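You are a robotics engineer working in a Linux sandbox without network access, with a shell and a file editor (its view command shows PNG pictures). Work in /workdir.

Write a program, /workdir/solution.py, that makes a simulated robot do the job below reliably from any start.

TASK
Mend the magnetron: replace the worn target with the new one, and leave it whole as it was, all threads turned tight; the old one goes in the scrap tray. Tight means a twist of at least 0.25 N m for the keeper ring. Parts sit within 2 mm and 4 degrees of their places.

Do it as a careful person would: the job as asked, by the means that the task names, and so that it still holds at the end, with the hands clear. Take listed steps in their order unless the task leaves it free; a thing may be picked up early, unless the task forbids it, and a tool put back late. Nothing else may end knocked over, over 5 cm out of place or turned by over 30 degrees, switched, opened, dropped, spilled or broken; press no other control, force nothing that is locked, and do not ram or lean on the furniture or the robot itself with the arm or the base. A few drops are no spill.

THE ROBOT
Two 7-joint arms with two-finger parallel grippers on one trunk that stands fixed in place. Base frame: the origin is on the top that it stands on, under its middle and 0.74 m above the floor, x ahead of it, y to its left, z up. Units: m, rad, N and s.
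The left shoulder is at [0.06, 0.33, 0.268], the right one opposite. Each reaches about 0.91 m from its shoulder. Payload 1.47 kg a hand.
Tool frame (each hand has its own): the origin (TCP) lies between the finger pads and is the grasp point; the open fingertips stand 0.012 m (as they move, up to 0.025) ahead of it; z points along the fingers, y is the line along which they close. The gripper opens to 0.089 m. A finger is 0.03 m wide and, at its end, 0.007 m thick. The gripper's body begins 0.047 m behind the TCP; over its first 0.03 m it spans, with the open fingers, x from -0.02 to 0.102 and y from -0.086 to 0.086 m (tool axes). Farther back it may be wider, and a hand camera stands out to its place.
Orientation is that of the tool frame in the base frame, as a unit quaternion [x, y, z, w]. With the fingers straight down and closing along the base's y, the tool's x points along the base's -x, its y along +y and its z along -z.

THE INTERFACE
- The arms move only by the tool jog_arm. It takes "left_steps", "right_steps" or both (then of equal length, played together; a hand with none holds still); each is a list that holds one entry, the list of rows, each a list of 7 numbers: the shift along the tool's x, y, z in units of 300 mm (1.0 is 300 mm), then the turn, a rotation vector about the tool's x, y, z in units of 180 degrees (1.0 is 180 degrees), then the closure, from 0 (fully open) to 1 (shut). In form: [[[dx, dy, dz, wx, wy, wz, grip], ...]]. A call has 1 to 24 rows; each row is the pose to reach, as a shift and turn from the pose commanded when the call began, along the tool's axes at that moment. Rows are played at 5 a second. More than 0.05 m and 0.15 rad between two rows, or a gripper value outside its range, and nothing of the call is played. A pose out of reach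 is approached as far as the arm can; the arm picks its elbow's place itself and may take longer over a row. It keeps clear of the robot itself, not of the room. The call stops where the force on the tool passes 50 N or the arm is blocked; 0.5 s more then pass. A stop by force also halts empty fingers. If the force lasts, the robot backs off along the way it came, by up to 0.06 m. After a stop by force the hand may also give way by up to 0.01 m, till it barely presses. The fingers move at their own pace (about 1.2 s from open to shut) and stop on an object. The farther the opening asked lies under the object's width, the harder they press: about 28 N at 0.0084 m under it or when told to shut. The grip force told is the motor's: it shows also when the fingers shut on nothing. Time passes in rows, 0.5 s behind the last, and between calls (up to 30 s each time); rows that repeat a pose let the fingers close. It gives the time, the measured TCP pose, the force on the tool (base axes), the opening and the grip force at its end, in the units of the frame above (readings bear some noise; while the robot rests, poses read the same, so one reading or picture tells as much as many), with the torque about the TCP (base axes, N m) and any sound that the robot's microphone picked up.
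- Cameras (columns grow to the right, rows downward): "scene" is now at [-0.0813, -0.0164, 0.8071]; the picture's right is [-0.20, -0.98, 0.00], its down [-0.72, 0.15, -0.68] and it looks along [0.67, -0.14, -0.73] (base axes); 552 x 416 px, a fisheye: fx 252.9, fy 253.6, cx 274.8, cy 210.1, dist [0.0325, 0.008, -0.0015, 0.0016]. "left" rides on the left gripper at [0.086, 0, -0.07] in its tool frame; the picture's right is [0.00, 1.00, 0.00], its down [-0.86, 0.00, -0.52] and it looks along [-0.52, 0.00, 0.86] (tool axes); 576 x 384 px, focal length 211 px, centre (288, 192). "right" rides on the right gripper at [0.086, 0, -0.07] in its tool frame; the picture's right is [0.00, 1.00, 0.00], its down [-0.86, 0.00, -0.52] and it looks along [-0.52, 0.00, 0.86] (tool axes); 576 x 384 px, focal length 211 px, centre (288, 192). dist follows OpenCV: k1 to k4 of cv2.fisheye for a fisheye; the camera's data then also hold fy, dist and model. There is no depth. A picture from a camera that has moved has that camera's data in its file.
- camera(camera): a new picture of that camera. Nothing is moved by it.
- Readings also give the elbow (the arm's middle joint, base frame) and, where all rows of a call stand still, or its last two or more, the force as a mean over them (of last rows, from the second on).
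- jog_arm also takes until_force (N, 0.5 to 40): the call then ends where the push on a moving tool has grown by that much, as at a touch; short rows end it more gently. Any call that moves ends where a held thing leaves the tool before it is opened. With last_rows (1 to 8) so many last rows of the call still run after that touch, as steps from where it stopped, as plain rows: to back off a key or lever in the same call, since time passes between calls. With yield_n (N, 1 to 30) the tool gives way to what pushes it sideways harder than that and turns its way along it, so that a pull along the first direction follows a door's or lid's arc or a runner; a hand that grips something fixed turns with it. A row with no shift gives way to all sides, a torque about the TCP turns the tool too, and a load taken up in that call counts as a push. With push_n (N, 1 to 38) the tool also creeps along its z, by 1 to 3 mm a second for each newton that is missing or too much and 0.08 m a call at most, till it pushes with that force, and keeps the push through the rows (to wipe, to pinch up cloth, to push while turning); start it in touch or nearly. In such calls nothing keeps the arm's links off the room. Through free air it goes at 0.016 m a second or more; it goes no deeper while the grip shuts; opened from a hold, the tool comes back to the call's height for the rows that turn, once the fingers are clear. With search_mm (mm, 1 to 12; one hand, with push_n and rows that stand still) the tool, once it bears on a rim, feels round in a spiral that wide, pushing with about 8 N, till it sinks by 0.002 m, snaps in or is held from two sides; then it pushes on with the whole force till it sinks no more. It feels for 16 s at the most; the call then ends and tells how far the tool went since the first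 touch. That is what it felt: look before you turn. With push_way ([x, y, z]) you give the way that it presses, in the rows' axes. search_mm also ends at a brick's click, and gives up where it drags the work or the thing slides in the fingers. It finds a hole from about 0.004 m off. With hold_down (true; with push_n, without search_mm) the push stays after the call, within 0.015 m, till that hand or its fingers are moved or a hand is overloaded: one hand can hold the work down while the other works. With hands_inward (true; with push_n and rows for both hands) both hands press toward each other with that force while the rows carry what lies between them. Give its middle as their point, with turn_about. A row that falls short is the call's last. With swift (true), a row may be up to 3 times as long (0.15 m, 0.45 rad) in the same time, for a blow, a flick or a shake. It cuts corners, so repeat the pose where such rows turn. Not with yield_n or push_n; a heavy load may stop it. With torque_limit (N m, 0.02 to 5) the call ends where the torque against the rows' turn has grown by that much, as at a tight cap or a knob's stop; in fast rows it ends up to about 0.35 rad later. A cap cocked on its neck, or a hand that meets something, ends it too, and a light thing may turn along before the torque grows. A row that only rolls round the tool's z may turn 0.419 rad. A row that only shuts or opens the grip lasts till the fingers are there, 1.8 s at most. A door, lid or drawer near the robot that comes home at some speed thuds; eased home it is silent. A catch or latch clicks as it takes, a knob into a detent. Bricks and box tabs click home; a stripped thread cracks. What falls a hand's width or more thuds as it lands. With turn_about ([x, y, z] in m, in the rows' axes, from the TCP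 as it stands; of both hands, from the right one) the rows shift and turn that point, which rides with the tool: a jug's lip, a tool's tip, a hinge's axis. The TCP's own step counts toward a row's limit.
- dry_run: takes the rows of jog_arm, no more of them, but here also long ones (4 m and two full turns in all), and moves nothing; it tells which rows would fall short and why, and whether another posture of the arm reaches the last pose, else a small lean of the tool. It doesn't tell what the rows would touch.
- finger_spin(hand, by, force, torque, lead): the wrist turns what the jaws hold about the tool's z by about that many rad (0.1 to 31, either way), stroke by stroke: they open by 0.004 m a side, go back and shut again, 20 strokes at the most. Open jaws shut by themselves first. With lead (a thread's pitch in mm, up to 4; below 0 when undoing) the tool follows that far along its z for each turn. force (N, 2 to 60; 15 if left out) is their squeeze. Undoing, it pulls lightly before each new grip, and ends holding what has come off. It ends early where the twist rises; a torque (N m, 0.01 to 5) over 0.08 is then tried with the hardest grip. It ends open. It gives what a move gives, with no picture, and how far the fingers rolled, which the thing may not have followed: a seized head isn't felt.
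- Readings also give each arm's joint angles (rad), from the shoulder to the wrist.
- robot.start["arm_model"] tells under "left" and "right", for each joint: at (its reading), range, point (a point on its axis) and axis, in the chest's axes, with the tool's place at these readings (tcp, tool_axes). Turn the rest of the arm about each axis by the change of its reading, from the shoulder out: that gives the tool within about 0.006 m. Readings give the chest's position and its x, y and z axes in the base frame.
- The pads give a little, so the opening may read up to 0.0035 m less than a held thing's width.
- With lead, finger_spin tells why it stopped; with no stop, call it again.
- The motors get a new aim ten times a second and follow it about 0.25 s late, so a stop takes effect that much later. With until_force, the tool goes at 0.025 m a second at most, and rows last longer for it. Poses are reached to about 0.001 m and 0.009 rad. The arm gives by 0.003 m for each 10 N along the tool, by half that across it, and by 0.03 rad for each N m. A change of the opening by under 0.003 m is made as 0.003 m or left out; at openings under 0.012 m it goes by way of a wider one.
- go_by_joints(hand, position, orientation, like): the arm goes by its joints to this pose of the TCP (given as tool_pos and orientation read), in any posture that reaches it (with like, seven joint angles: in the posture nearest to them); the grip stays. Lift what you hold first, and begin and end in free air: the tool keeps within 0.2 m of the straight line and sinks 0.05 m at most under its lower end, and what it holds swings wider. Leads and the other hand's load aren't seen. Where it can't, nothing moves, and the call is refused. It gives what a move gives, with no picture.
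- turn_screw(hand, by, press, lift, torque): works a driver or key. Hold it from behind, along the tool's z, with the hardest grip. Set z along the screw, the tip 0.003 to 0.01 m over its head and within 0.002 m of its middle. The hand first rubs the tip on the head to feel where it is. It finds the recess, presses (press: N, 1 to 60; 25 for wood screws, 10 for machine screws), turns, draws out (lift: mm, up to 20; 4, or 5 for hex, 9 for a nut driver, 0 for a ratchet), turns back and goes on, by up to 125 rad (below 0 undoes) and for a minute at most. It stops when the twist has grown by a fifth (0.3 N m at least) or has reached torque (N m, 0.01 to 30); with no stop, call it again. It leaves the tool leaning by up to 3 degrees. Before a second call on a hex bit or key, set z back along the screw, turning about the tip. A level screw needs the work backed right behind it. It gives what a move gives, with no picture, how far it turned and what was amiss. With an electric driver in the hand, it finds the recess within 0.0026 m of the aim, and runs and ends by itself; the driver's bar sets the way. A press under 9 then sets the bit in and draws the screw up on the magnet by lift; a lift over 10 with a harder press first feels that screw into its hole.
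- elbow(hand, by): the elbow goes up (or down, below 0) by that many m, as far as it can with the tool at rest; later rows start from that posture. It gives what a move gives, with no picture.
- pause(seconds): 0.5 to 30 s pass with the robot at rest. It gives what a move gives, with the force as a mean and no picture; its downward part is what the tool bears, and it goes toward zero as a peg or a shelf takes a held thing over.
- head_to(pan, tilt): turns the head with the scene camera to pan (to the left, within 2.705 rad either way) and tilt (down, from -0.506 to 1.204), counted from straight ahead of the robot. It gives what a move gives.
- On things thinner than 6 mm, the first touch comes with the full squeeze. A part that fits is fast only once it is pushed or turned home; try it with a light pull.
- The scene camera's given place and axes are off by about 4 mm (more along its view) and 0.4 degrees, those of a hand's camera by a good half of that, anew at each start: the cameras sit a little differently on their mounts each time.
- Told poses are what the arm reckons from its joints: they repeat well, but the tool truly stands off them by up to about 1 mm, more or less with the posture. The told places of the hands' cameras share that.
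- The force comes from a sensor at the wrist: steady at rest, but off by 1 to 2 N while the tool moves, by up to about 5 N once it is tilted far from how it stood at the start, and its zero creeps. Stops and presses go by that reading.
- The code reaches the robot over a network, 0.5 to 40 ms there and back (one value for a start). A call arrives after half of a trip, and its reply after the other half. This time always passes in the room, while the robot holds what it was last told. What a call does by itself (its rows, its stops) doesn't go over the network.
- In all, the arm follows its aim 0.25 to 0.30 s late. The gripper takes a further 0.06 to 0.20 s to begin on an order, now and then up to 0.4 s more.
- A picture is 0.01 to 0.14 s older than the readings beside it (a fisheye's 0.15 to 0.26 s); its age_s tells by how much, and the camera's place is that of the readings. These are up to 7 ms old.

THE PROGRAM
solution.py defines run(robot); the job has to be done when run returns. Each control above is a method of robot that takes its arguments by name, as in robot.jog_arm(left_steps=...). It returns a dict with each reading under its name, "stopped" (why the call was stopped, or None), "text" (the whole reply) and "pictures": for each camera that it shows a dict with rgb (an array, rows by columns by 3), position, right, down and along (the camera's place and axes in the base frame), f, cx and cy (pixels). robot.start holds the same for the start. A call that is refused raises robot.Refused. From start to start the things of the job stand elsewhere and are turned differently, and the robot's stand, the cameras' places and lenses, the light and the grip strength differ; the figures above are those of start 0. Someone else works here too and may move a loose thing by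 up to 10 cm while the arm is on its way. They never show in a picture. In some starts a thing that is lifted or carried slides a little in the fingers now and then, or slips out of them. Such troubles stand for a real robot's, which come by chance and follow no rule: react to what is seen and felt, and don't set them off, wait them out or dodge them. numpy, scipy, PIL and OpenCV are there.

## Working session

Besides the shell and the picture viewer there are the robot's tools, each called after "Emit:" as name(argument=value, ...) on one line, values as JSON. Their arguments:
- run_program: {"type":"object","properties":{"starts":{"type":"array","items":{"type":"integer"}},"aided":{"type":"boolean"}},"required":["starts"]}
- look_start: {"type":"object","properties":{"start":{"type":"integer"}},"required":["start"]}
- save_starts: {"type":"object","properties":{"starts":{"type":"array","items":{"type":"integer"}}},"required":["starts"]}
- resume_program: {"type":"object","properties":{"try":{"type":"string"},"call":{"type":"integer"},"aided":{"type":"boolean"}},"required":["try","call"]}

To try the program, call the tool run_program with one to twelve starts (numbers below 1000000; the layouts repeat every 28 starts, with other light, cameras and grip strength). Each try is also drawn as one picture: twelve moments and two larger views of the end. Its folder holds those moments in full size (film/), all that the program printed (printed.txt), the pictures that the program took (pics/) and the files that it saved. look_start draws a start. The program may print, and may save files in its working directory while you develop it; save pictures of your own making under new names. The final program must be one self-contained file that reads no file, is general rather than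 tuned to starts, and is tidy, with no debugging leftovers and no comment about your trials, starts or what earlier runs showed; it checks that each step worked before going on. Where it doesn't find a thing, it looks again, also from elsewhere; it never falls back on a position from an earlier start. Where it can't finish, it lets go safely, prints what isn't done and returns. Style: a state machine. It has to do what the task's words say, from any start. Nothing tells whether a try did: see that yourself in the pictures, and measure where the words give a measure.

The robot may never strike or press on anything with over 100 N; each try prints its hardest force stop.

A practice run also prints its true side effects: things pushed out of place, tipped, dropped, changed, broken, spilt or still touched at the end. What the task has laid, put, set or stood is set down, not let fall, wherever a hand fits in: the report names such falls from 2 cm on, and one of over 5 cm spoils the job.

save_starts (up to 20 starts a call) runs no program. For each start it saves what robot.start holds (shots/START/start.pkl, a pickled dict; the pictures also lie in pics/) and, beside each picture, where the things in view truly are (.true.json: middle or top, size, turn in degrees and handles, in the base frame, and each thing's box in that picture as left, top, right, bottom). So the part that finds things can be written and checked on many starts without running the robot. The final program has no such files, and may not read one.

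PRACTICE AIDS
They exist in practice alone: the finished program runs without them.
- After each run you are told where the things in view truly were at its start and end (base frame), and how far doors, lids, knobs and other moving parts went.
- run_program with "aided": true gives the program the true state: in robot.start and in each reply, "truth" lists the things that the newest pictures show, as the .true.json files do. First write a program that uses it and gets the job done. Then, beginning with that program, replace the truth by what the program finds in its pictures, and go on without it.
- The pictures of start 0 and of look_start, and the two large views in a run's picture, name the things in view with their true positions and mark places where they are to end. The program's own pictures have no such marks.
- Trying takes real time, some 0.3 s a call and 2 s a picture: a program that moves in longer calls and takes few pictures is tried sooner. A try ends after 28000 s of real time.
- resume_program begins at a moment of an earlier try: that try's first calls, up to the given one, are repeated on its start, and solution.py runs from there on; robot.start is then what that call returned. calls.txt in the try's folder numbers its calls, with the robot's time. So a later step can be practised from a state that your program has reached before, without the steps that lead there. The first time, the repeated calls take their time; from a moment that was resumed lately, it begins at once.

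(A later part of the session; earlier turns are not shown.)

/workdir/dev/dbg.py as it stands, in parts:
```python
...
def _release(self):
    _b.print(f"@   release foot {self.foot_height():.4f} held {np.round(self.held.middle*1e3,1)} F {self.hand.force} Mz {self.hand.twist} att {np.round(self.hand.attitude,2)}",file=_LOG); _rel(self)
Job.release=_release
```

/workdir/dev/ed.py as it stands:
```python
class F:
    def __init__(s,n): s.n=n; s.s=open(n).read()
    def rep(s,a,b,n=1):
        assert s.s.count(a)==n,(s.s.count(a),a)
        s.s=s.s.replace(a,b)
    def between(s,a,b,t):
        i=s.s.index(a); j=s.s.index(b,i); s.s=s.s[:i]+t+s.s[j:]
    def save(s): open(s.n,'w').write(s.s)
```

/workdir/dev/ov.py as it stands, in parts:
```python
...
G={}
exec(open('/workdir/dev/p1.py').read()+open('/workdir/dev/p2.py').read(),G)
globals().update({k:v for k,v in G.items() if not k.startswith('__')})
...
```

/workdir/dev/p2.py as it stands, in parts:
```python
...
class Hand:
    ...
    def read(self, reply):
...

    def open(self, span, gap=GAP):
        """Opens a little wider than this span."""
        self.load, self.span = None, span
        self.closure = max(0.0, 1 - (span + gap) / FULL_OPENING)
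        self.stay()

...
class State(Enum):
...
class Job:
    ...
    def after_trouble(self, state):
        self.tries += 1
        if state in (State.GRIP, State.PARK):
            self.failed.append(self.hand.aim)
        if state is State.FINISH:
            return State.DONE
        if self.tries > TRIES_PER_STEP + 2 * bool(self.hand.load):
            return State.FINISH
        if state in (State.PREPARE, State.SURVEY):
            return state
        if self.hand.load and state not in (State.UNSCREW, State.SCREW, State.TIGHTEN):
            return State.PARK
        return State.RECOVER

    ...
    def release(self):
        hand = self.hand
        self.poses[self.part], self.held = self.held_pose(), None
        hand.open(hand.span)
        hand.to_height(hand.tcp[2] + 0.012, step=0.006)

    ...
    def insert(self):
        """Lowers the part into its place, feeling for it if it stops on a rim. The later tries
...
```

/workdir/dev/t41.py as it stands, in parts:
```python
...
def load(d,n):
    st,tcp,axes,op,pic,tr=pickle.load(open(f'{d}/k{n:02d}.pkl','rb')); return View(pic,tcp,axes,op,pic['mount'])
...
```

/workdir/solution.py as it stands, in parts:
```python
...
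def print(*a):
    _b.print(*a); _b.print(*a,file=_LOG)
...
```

```bash
cd /workdir && python3 - <<'E'
import sys; sys.path.insert(0,'dev')
from ed import F
f=F('dev/p2.py')
f.rep('''        if state in (State.GRIP, State.PARK):
            self.failed.append(self.hand.aim)
''','''        closed_on_nothing = self.hand.opening < 0.005
        if state in (State.GRIP, State.PARK) and not closed_on_nothing:
            self.failed.append(self.hand.aim)
''')
f.save()
E
cat dev/p1.py dev/p2.py > solution.py && python3 - <<'E'
import ast,re,collections
s=open('/workdir/solution.py').read(); t=ast.parse(s)
names=collections.Counter(re.findall(r'[A-Za-z_]\w*',s))
defs=set()
for n in ast.walk(t):
    if isinstance(n,(ast.FunctionDef,ast.ClassDef)): defs.add(n.name)
    elif isinstance(n,ast.Name) and isinstance(n.ctx,ast.Store): defs.add(n.id)
    elif isinstance(n,ast.Attribute) and isinstance(n.ctx,ast.Store): defs.add(n.attr)
    elif isinstance(n,ast.alias): defs.add(n.asname or n.name)
print('used once:',sorted(d for d in defs if names[d]==1))
for fn in ast.walk(t):
    if isinstance(fn,ast.FunctionDef):
        st={n.id for n in ast.walk(fn) if isinstance(n,ast.Name) and isinstance(n.ctx,ast.Store)}
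        ld={n.id for n in ast.walk(fn) if isinstance(n,ast.Name) and isinstance(n.ctx,ast.Load)}
        if st-ld-{'_'}: print(fn.name,'unused',st-ld-{'_'})
print(len(s.splitlines()),max(map(len,s.splitlines())),[w for w in ('truth','pickle','open(','trial','start 0') if w in s.replace('hand.open(','').replace('def open(','')])
E
grep -n 'trial' solution.py; python3 -c "import solution"; sed -n '/^    def after_trouble/,/^    @property/p;/^    def inspect/,/^    def find/p;/^    def grip(self)/,/^    def unscrew/p' solution.py
```

```text
used once: ['discard', 'finish', 'force', 'lift', 'locate', 'park', 'prepare', 'recover', 'screw', 'survey', 'tighten', 'unscrew']
1135 105 ['trial']
310:    trials = []
313:        trials.append((score.max(), Pose(middles[score.argmax()], axis)))
314:    trials.sort(key=lambda trial: -trial[0])
315:    return max((refine(part, views, pose, upper_only, level) for _, pose in trials[:5]),
    def after_trouble(self, state):
        self.tries += 1
        closed_on_nothing = self.hand.opening < 0.005
        if state in (State.GRIP, State.PARK) and not closed_on_nothing:
            self.failed.append(self.hand.aim)
        if state is State.FINISH:
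            return State.DONE
        if self.tries > TRIES_PER_STEP + 2 * bool(self.hand.load):
            return State.FINISH
        if state in (State.PREPARE, State.SURVEY):
            return state
        if self.hand.load and state not in (State.UNSCREW, State.SCREW, State.TIGHTEN):
            return State.PARK
        return State.RECOVER

    @property
    def inspect(self, part, guess):
        """Looks closely, from two sides, for the part near the guess. Returns its pose or None.
        Two more views tell the ends of a part that lies on its side."""
        views = [self.look_at(guess.middle, 0.07), self.look_at(guess.middle, -0.015)]
        pose = identify(part, views, guess, 0.1 if self.off_axis(guess) < 0.06 else 0.03)
        upset = pose.quality > 0.42 and 45 < pose.tilt < 170 and self.possible(part, pose)
        if upset:
            views += [self.look_at(pose.middle + [aside, 0, 0], 0.04) for aside in (-0.1, 0.1)]
            near = pose.middle + grid(*(steps(0, span, 0.002) for span in (0.012, 0.012, 0.026)))
            pose = match(part, views, near, [pose.axis, -pose.axis])
        return pose if pose.quality > (0.48 if upset else 0.55) and self.possible(part, pose) else None

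    def possible(self, part, pose):
        """Whether the part can be there: neither sunk into its support nor where another one is."""
        floor = part.fitted if self.off_axis(pose) < 0.025 else 0.0
        sunk = floor - (pose.middle[2] - part.depth(pose.axis))
        return sunk < 0.004 + part.height / 4 and all(
            np.linalg.norm(pose.middle - known.middle) > 0.012
            for other, known in self.poses.items() if other is not part)

    def find(self, part, guess):
    def grip(self):
        hand, part = self.hand, self.part
        pose = self.settled(self.poses[part])
        mounted = self.off_axis(pose) < 0.008 and pose.middle[2] > 0.055
        if mounted and self.off_axis(pose) < 0.002:
            pose.middle[:2] = self.axis
        stance = attitude(WORK_YAW) if mounted else self.grip_attitude(pose)
        tool = tool_axes(stance)
        goal, span = grasp(part, pose, tool)
        self.set_down = False
        hand.open(span, GAP if mounted or room(self.obstacles(), tool, goal, span) > 0.002 else GAP / 2)
        hand.travel([*goal[:2], TRAVEL_HEIGHT], stance)
        overlap = pose.middle[2] + part.depth(-pose.axis) - goal[2] - tip_length(span) * tool[2, 2]
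        above = goal + (overlap + 0.008 + 0.015 * abs(tool[2, 0])) * UP
        hand.approach(above)
        hand.align(above)
        if hand.move(goal, step=0.004, until_force=4):
            hand.to_height(hand.tcp[2] + 0.0025)
            if hand.tcp[2] - goal[2] > overlap - 0.002:
                raise Trouble(f"the fingers met something above the {part.name}")
        hand.close_on(part)
        axis = pose.axis @ tool
        axis = unit(axis * ([0, 1, 0] if by_ends(axis) else [1, 0, 1]))
        self.held = Pose((pose.middle - hand.tcp) @ tool * [1, 0, 1], axis)
        return State.UNSCREW if part is RING and mounted and pose.tilt == 0 else State.LIFT

    def unscrew(self):
```

```bash
cd /workdir && sed -i 's/trials/options/g; s/lambda trial: -trial\[0\]/lambda option: -option[0]/' dev/p1.py && sed -i '/self.force = np.array/d' dev/p2.py && sed -i 's/ F {self.hand.force}//' dev/dbg.py && cat dev/p1.py dev/p2.py > solution.py && python3 -c "import solution" && grep -c 'trial\|\.force' solution.py; sed -n 308,317p solution.py; awk 'length>105' solution.py; md5sum solution.py; cp solution.py dev/final_v1.py
```

```text
0
def match(part, views, middles, axes, upper_only=False, level=False):
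    """The pose that agrees best with the views, from a search over these middles and axes."""
    options = []
    for axis in axes:
        score = sum(agreement(part, view, middles, axis, upper_only) for view in views)
        options.append((score.max(), Pose(middles[score.argmax()], axis)))
    options.sort(key=lambda option: -option[0])
    return max((refine(part, views, pose, upper_only, level) for _, pose in options[:5]),
               key=lambda pose: pose.quality)

75d2e93996dd1107ebfaad23ff05fe78  solution.py
```

Emit:
run_program(starts=[120,121,122,123,124,125,126,127,128,129,130,131])

```text
start 120: the program ran to its end; ended at 709 s after 528 calls; force stops 0; side effects: none; picture: runs/047_start120/film.png
truly, at the start (base frame, m): new target middle [0.671, -0.272, 0.015], turned 102.0 degrees; ground shield middle [0.51, -0.19, 0.065], turned 0.0 degrees; dust cover middle [0.51, -0.19, 0.095], turned 0.0 degrees; scrap top [0.66, -0.11, 0.012], turned 0.0 degrees; magnetron leaflet middle [0.545, 0.184, 0.133], turned 10.0 degrees; grey kit board middle [0.51, -0.13, 0.004], turned 0.0 degrees; magnetron middle [0.51, -0.19, 0.038], turned 0.0 degrees; scrap tray middle [0.66, -0.11, 0.022], turned 0.0 degrees
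truly, at the end (base frame, m): new target middle [0.508, -0.19, 0.07], turned 102.0 degrees; ground shield middle [0.509, -0.19, 0.065], turned 1.0 degrees; dust cover middle [0.509, -0.19, 0.095], turned 156.0 degrees; worn target middle [0.66, -0.109, 0.019], turned 1.0 degrees; scrap top [0.66, -0.11, 0.012], turned 0.0 degrees; magnetron middle [0.508, -0.19, 0.038], turned 0.0 degrees; grey kit board middle [0.51, -0.13, 0.004], turned 0.0 degrees; scrap tray middle [0.66, -0.11, 0.022], turned 0.0 degrees; magnetron leaflet middle [0.545, 0.184, 0.133], turned 10.0 degrees
PARK: the dust cover has left the fingers
The target is replaced and the magnetron is whole again.

start 121: the program ran to its end; ended at 597 s after 439 calls; force stops 0; side effects: none; picture: runs/047_start121/film.png
truly, at the start (base frame, m): new target middle [0.583, -0.287, 0.015], turned 119.0 degrees; ground shield middle [0.56, -0.19, 0.065], turned 0.0 degrees; dust cover middle [0.56, -0.19, 0.095], turned 0.0 degrees; scrap top [0.723, -0.303, 0.011], turned 169.0 degrees; magnetron leaflet middle [0.555, 0.182, 0.133], turned 7.0 degrees; grey kit board middle [0.56, -0.13, 0.004], turned 0.0 degrees; magnetron middle [0.56, -0.19, 0.038], turned 0.0 degrees
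truly, at the end (base frame, m): new target middle [0.558, -0.191, 0.07], turned 119.0 degrees; ground shield middle [0.559, -0.19, 0.065], turned 0.0 degrees; dust cover middle [0.559, -0.19, 0.095], turned 0.0 degrees; worn target middle [0.722, -0.304, 0.017], turned 0.0 degrees; scrap top [0.723, -0.304, 0.011], turned 169.0 degrees; magnetron middle [0.558, -0.19, 0.038], turned 0.0 degrees; grey kit board middle [0.56, -0.13, 0.004], turned 0.0 degrees; scrap tray middle [0.723, -0.305, 0.021], turned 169.0 degrees; magnetron leaflet middle [0.555, 0.182, 0.133], turned 7.0 degrees
The target is replaced and the magnetron is whole again.

start 122: the program ran to its end; ended at 626 s after 459 calls; force stops 0; side effects: none; picture: runs/047_start122/film.png
truly, at the start (base frame, m): new target middle [0.713, -0.256, 0.015], turned 4.0 degrees; ground shield middle [0.51, -0.19, 0.065], turned 0.0 degrees; dust cover middle [0.51, -0.19, 0.095], turned 0.0 degrees; scrap top [0.754, -0.155, 0.012], turned 76.0 degrees; magnetron leaflet middle [0.546, 0.172, 0.133], turned 9.0 degrees; magnetron middle [0.51, -0.19, 0.038], turned 0.0 degrees; grey kit board middle [0.51, -0.13, 0.004], turned 0.0 degrees
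truly, at the end (base frame, m): new target middle [0.509, -0.19, 0.07], turned 4.0 degrees; ground shield middle [0.51, -0.189, 0.065], turned 0.0 degrees; dust cover middle [0.51, -0.189, 0.095], turned 9.0 degrees; worn target middle [0.755, -0.153, 0.019], turned -4.0 degrees; scrap top [0.754, -0.155, 0.012], turned 76.0 degrees; magnetron middle [0.509, -0.19, 0.038], turned -3.0 degrees; grey kit board middle [0.51, -0.13, 0.004], turned 0.0 degrees; magnetron leaflet middle [0.546, 0.172, 0.133], turned 9.0 degrees; scrap tray middle [0.754, -0.155, 0.022], turned 76.0 degrees
INSERT: the dust cover has left the fingers
The target is replaced and the magnetron is whole again.

start 123: the program ran to its end; ended at 687 s after 498 calls; force stops 0; side effects: none; picture: runs/047_start123/film.png
truly, at the start (base frame, m): new target middle [0.713, -0.217, 0.015], turned 150.0 degrees; ground shield middle [0.51, -0.19, 0.065], turned 0.0 degrees; dust cover middle [0.51, -0.19, 0.095], turned 0.0 degrees; scrap top [0.66, -0.11, 0.012], turned 0.0 degrees; magnetron middle [0.51, -0.19, 0.038], turned 0.0 degrees; magnetron leaflet middle [0.591, 0.148, 0.133], turned -3.0 degrees; grey kit board middle [0.51, -0.13, 0.004], turned 0.0 degrees
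truly, at the end (base frame, m): ground shield middle [0.509, -0.19, 0.065], turned 0.0 degrees; dust cover middle [0.508, -0.19, 0.095], turned 34.0 degrees; worn target middle [0.66, -0.108, 0.019], turned -1.0 degrees; scrap top [0.66, -0.11, 0.012], turned 0.0 degrees; magnetron middle [0.509, -0.191, 0.038], turned -1.0 degrees; grey kit board middle [0.51, -0.13, 0.004], turned 0.0 degrees; scrap tray middle [0.66, -0.11, 0.022], turned 0.0 degrees; magnetron leaflet middle [0.591, 0.148, 0.133], turned -3.0 degrees
GRIP: the fingers closed to 0.000 m, not on the dust cover
The target is replaced and the magnetron is whole again.

start 124: the program ran to its end; ended at 758 s after 575 calls; force stops 0; side effects: none; picture: runs/047_start124/film.png
truly, at the start (base frame, m): new target middle [0.671, -0.299, 0.012], turned 152.0 degrees; ground shield middle [0.51, -0.19, 0.065], turned 0.0 degrees; dust cover middle [0.51, -0.19, 0.095], turned 0.0 degrees; scrap top [0.69, -0.151, 0.012], turned 147.0 degrees; magnetron leaflet middle [0.517, 0.158, 0.133], turned 5.0 degrees; magnetron middle [0.51, -0.19, 0.038], turned 0.0 degrees; grey kit board middle [0.51, -0.13, 0.004], turned 0.0 degrees; scrap tray middle [0.69, -0.151, 0.022], turned 147.0 degrees
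truly, at the end (base frame, m): new target middle [0.509, -0.191, 0.07], turned 156.0 degrees; ground shield middle [0.508, -0.191, 0.065], turned 5.0 degrees; dust cover middle [0.508, -0.191, 0.095], turned -1.0 degrees; worn target middle [0.69, -0.15, 0.019], turned 0.0 degrees; scrap top [0.69, -0.151, 0.012], turned 147.0 degrees; magnetron middle [0.508, -0.191, 0.038], turned -1.0 degrees; grey kit board middle [0.51, -0.13, 0.004], turned 0.0 degrees; scrap tray middle [0.69, -0.151, 0.022], turned 147.0 degrees; magnetron leaflet middle [0.517, 0.158, 0.133], turned 5.0 degrees
INSERT: the ground shield has shifted in the fingers
INSERT: the ground shield has shifted in the fingers
INSERT: the ground shield has shifted in the fingers
The target is replaced and the magnetron is whole again.

start 125: the program ran to its end; ended at 756 s after 554 calls; force stops 0; side effects: none; picture: runs/047_start125/film.png
truly, at the start (base frame, m): new target middle [0.682, -0.286, 0.015], turned 106.0 degrees; ground shield middle [0.51, -0.19, 0.065], turned 0.0 degrees; dust cover middle [0.51, -0.19, 0.095], turned 0.0 degrees; scrap top [0.66, -0.11, 0.012], turned 0.0 degrees; magnetron leaflet middle [0.545, 0.145, 0.133], turned 0.0 degrees; magnetron middle [0.51, -0.19, 0.038], turned 0.0 degrees; grey kit board middle [0.51, -0.13, 0.004], turned 0.0 degrees; scrap tray middle [0.66, -0.11, 0.022], turned 0.0 degrees
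truly, at the end (base frame, m): new target middle [0.509, -0.19, 0.07], turned 105.0 degrees; ground shield middle [0.51, -0.19, 0.065], turned 0.0 degrees; dust cover middle [0.51, -0.19, 0.095], turned -1.0 degrees; worn target middle [0.661, -0.109, 0.019], turned 0.0 degrees; scrap top [0.66, -0.11, 0.012], turned 0.0 degrees; magnetron middle [0.509, -0.19, 0.038], turned 0.0 degrees; grey kit board middle [0.51, -0.13, 0.004], turned 0.0 degrees; scrap tray middle [0.66, -0.11, 0.022], turned 0.0 degrees; magnetron leaflet middle [0.545, 0.145, 0.133], turned 0.0 degrees
The target is replaced and the magnetron is whole again.

start 126: the program ran to its end; ended at 993 s after 711 calls; force stops 0; side effects: none; picture: runs/047_start126/film.png
truly, at the start (base frame, m): new target middle [0.73, -0.3, 0.011], turned 43.0 degrees; ground shield middle [0.51, -0.19, 0.065], turned 0.0 degrees; dust cover middle [0.51, -0.19, 0.095], turned 0.0 degrees; scrap top [0.645, -0.124, 0.012], turned 178.0 degrees; magnetron leaflet middle [0.554, 0.152, 0.133], turned -3.0 degrees; magnetron middle [0.51, -0.19, 0.038], turned 0.0 degrees; grey kit board middle [0.51, -0.13, 0.004], turned 0.0 degrees; scrap tray middle [0.645, -0.124, 0.022], turned 178.0 degrees
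truly, at the end (base frame, m): new target middle [0.51, -0.189, 0.071], turned 50.0 degrees; ground shield middle [0.4, -0.08, 0.031], turned 0.0 degrees; dust cover middle [0.31, -0.17, 0.021], turned 0.0 degrees; keeper ring middle [0.385, -0.246, 0.018], turned 35.0 degrees; worn target middle [0.645, -0.123, 0.019], turned -3.0 degrees; scrap top [0.645, -0.124, 0.012], turned 178.0 degrees; magnetron middle [0.51, -0.188, 0.038], turned 1.0 degrees; grey kit board middle [0.51, -0.13, 0.004], turned 0.0 degrees; magnetron leaflet middle [0.554, 0.152, 0.133], turned -3.0 degrees; scrap tray middle [0.645, -0.124, 0.022], turned 178.0 degrees
DISCARD: the worn target has left the fingers
INSERT: the keeper ring has left the fingers
INSERT: the keeper ring has left the fingers
INSERT: felt nothing under the keeper ring
INSERT: the keeper ring doesn't go into its place
SIGHT: can't find the new target
Not done: the keeper ring is still to be put on the magnetron.
Not done: the ground shield is still to be put on the magnetron.
Not done: the dust cover is still to be put on the magnetron.

start 127: the program ran to its end; ended at 682 s after 510 calls; force stops 0; side effects: none; picture: runs/047_start127/film.png
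truly, at the start (base frame, m): new target middle [0.658, -0.259, 0.015], turned -92.0 degrees; ground shield middle [0.51, -0.19, 0.065], turned 0.0 degrees; dust cover middle [0.51, -0.19, 0.095], turned 0.0 degrees; scrap top [0.654, -0.13, 0.012], turned -159.0 degrees; magnetron leaflet middle [0.41, 0.138, 0.133], turned 0.0 degrees; grey kit board middle [0.51, -0.13, 0.004], turned 0.0 degrees; magnetron middle [0.51, -0.19, 0.038], turned 0.0 degrees; scrap tray middle [0.654, -0.13, 0.022], turned -159.0 degrees
truly, at the end (base frame, m): new target middle [0.507, -0.191, 0.07], turned -91.0 degrees; ground shield middle [0.507, -0.19, 0.065], turned 0.0 degrees; dust cover middle [0.507, -0.19, 0.095], turned 1.0 degrees; worn target middle [0.654, -0.128, 0.019], turned 0.0 degrees; scrap top [0.654, -0.13, 0.012], turned -159.0 degrees; magnetron middle [0.507, -0.191, 0.038], turned 0.0 degrees; grey kit board middle [0.51, -0.13, 0.004], turned 0.0 degrees; scrap tray middle [0.654, -0.13, 0.022], turned -159.0 degrees; magnetron leaflet middle [0.41, 0.138, 0.133], turned 0.0 degrees
INSERT: the ground shield has shifted in the fingers
INSERT: the ground shield has shifted in the fingers
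The target is replaced and the magnetron is whole again.

start 128: the program ran to its end; ended at 676 s after 491 calls; force stops 0; side effects: none; picture: runs/047_start128/film.png
truly, at the start (base frame, m): new target middle [0.674, -0.263, 0.015], turned 90.0 degrees; ground shield middle [0.56, -0.19, 0.065], turned 0.0 degrees; dust cover middle [0.56, -0.19, 0.095], turned 0.0 degrees; scrap top [0.71, -0.11, 0.012], turned 0.0 degrees; magnetron middle [0.56, -0.19, 0.038], turned 0.0 degrees; magnetron leaflet middle [0.617, 0.171, 0.133], turned 0.0 degrees; grey kit board middle [0.56, -0.13, 0.004], turned 0.0 degrees; scrap tray middle [0.71, -0.11, 0.022], turned 0.0 degrees
truly, at the end (base frame, m): new target middle [0.558, -0.19, 0.07], turned 91.0 degrees; ground shield middle [0.559, -0.19, 0.065], turned -2.0 degrees; dust cover middle [0.559, -0.19, 0.095], turned 1.0 degrees; worn target middle [0.71, -0.108, 0.019], turned 0.0 degrees; scrap top [0.71, -0.11, 0.012], turned 0.0 degrees; magnetron middle [0.559, -0.19, 0.038], turned 0.0 degrees; grey kit board middle [0.56, -0.13, 0.004], turned 0.0 degrees; scrap tray middle [0.71, -0.11, 0.022], turned 0.0 degrees; magnetron leaflet middle [0.617, 0.171, 0.133], turned 0.0 degrees
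GRIP: the fingers closed to 0.000 m, not on the ground shield
The target is replaced and the magnetron is whole again.

start 129: the program ran to its end; ended at 685 s after 518 calls; force stops 0; side effects: none; picture: runs/047_start129/film.png
truly, at the start (base frame, m): new target middle [0.557, -0.094, 0.015], turned 73.0 degrees; ground shield middle [0.56, -0.19, 0.065], turned 0.0 degrees; dust cover middle [0.56, -0.19, 0.095], turned 0.0 degrees; scrap top [0.728, -0.256, 0.012], turned 71.0 degrees; magnetron leaflet middle [0.557, 0.155, 0.133], turned 4.0 degrees; grey kit board middle [0.56, -0.13, 0.004], turned 0.0 degrees; magnetron middle [0.56, -0.19, 0.038], turned 0.0 degrees
truly, at the end (base frame, m): new target middle [0.559, -0.19, 0.07], turned 76.0 degrees; ground shield middle [0.559, -0.189, 0.065], turned 0.0 degrees; dust cover middle [0.559, -0.189, 0.095], turned 0.0 degrees; worn target middle [0.726, -0.253, 0.019], turned -88.0 degrees; scrap top [0.728, -0.256, 0.012], turned 71.0 degrees; magnetron middle [0.559, -0.19, 0.038], turned 0.0 degrees; grey kit board middle [0.56, -0.13, 0.004], turned 0.0 degrees; scrap tray middle [0.728, -0.256, 0.022], turned 71.0 degrees; magnetron leaflet middle [0.557, 0.155, 0.133], turned 4.0 degrees
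DISCARD: the worn target has left the fingers
INSERT: the new target has left the fingers
The target is replaced and the magnetron is whole again.

start 130: the program ran to its end; ended at 616 s after 457 calls; force stops 0; side effects: none; picture: runs/047_start130/film.png
truly, at the start (base frame, m): new target middle [0.677, -0.271, 0.015], turned 151.0 degrees; ground shield middle [0.56, -0.19, 0.065], turned 0.0 degrees; dust cover middle [0.56, -0.19, 0.095], turned 0.0 degrees; scrap top [0.746, -0.177, 0.012], turned -90.0 degrees; magnetron leaflet middle [0.611, 0.14, 0.133], turned -1.0 degrees; grey kit board middle [0.56, -0.13, 0.004], turned 0.0 degrees; magnetron middle [0.56, -0.19, 0.038], turned 0.0 degrees
truly, at the end (base frame, m): new target middle [0.559, -0.191, 0.07], turned 150.0 degrees; ground shield middle [0.559, -0.191, 0.065], turned -5.0 degrees; dust cover middle [0.559, -0.191, 0.095], turned 0.0 degrees; worn target middle [0.746, -0.176, 0.019], turned -1.0 degrees; scrap top [0.746, -0.177, 0.012], turned -90.0 degrees; magnetron middle [0.559, -0.191, 0.038], turned 0.0 degrees; grey kit board middle [0.56, -0.13, 0.004], turned 0.0 degrees; scrap tray middle [0.746, -0.177, 0.022], turned -90.0 degrees; magnetron leaflet middle [0.611, 0.14, 0.133], turned -1.0 degrees
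The target is replaced and the magnetron is whole again.

start 131: the program ran to its end; ended at 674 s after 491 calls; force stops 0; side effects: none; picture: runs/047_start131/film.png
truly, at the start (base frame, m): new target middle [0.756, -0.158, 0.015], turned 52.0 degrees; ground shield middle [0.51, -0.19, 0.065], turned 0.0 degrees; dust cover middle [0.51, -0.19, 0.095], turned 0.0 degrees; scrap top [0.677, -0.298, 0.011], turned -5.0 degrees; magnetron leaflet middle [0.473, 0.152, 0.133], turned 1.0 degrees; grey kit board middle [0.51, -0.13, 0.004], turned 0.0 degrees; magnetron middle [0.51, -0.19, 0.038], turned 0.0 degrees; scrap tray middle [0.677, -0.299, 0.021], turned -5.0 degrees
truly, at the end (base frame, m): new target middle [0.51, -0.188, 0.07], turned 79.0 degrees; ground shield middle [0.511, -0.188, 0.065], turned 0.0 degrees; dust cover middle [0.51, -0.188, 0.095], turned -1.0 degrees; worn target middle [0.678, -0.299, 0.017], turned -2.0 degrees; scrap top [0.677, -0.299, 0.011], turned -4.0 degrees; magnetron middle [0.511, -0.188, 0.038], turned -2.0 degrees; grey kit board middle [0.51, -0.13, 0.004], turned 0.0 degrees; scrap tray middle [0.677, -0.3, 0.021], turned -4.0 degrees; magnetron leaflet middle [0.473, 0.152, 0.133], turned 1.0 degrees
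The target is replaced and the magnetron is whole again.
```

```bash
cd /workdir && ls runs/047_start126/pics | wc -l; ls runs/047_start126/pics | tail -4; cat runs/047_start126/pics/$(ls runs/047_start126/pics | grep json | tail -1) | head -c 700; echo; grep camera runs/047_start126/calls.txt | awk '{printf "%s@%s ",$1,$2}'
```

```text
306
763_right.json
763_right.png
766_right.json
766_right.png
{"position": [0.3841, -0.3454, 0.2103], "right": [-1.0, -0.0003, 0.002], "down": [0.0008, 0.8567, 0.5158], "along": [-0.0018, 0.5158, -0.8567], "f": 210.8, "cx": 288.0, "cy": 192.0, "age_s": 0.103}
7@10.5 10@12.6 13@15.1 16@18.6 19@20.6 22@25.3 25@27.5 28@32.1 31@34.2 35@41.0 38@44.5 41@47.9 44@51.4 47@56.0 50@59.0 53@63.6 56@65.9 79@96.2 82@98.5 85@101.6 88@103.9 105@130.0 108@132.3 111@140.5 114@142.7 203@308.3 206@310.6 209@314.0 212@317.2 215@319.5 235@342.1 238@345.4 241@347.6 258@367.0 266@378.1 269@380.3 272@386.2 275@389.2 286@409.4 300@423.7 303@426.0 306@432.5 309@436.0 312@438.3 315@444.7 318@446.9 335@470.1 338@472.3 341@478.6 344@480.9 358@500.5 361@502.8 364@509.5 367@513.1 370@515.3 373@522.2 376@524.4 379@529.8 382@532.0 399@556.4 417@584.3 420@586.6 423@594.3 426@598.0 429@600.2 432@605.1 435@607.4 438@616.4 441@618.7 444@621.8 447@624.1 450@628.3 453@631.8 456@634.0 459@641.8 462@644.0 465@652.1 468@655.6 471@658.0 474@665.9 477@668.2 480@675.8 483@678.0 486@682.2 489@684.5 492@689.3 495@691.5 524@751.0 527@754.1 530@760.8 533@764.3 536@766.6 539@774.4 542@777.5 545@782.6 548@785.7 551@790.9 554@793.1 557@797.8 560@802.4 563@805.5 566@811.5 569@814.6 572@819.8 575@822.1 578@826.7 581@829.1 584@834.7 587@839.2 590@841.6 593@846.8 596@849.0 599@854.7 602@856.9 605@862.7 608@864.9 611@869.4 614@873.5 617@876.6 620@881.7 623@884.0 626@888.1 629@890.5 632@896.1 635@898.4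 638@903.3 641@907.2 644@910.2 647@915.0 650@917.2 653@921.9 656@924.3 659@928.0 662@932.4 665@934.7 668@939.6 671@941.8 674@946.4 677@948.7 680@952.7 683@955.0 686@960.5 689@963.8 692@966.2 695@971.4 698@974.5 701@979.1 704@981.4 707@988.4 710@990.6 
```

View /workdir/runs/047_start126/film.png

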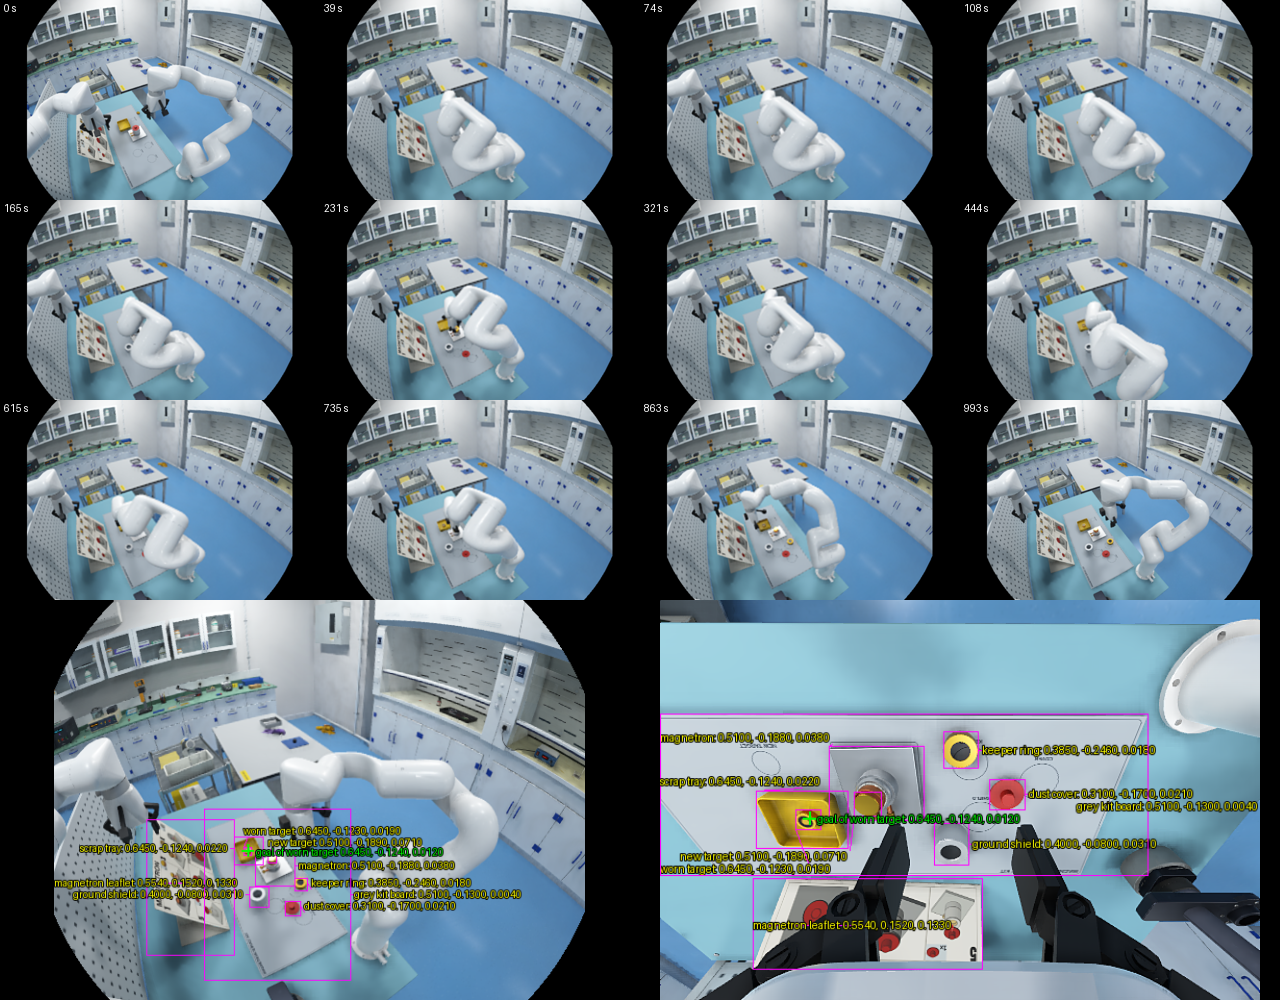

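```bash
cd /workdir && cat > dev/sheet.py <<'E'
import sys,glob,json,cv2,numpy as np
d=f'/workdir/runs/{sys.argv[1]}'; t0,t1=map(float,sys.argv[2:4]); P=np.array(list(map(float,sys.argv[4:7])))
T=[float(l.split()[1]) for l in open(d+'/calls.txt') if 'camera' in l]
F=sorted(glob.glob(d+'/pics/*_right.png')); F=F[len(F)-len(T):]
out=[]
for t,f in zip(T,F):
    if not t0<=t<=t1: continue
    j=json.load(open(f[:-3]+'json')); im=cv2.imread(f)
    l=(P-j['position'])@np.array([j['right'],j['down'],j['along']]).T
    c=np.clip((np.array([j['cx'],j['cy']])+j['f']*l[:2]/l[2]).astype(int),0,[576,384])
    im=cv2.copyMakeBorder(im,90,90,90,90,0)[c[1]:c[1]+180,c[0]:c[0]+180]
    im=cv2.resize(im,(216,216)); cv2.putText(im,f'{t:.0f}',(2,14),0,0.5,(0,0,255),2); out.append(im)
while len(out)%6: out.append(out[0]*0)
cv2.imwrite('/workdir/v/sheet.png',np.vstack([np.hstack(out[i:i+6]) for i in range(0,len(out),6)])); print(len(T),len(F),len(out))
E
python3 dev/sheet.py 047_start126 520 780 0.509 -0.19 0.07
```

```text
150 150 42
```

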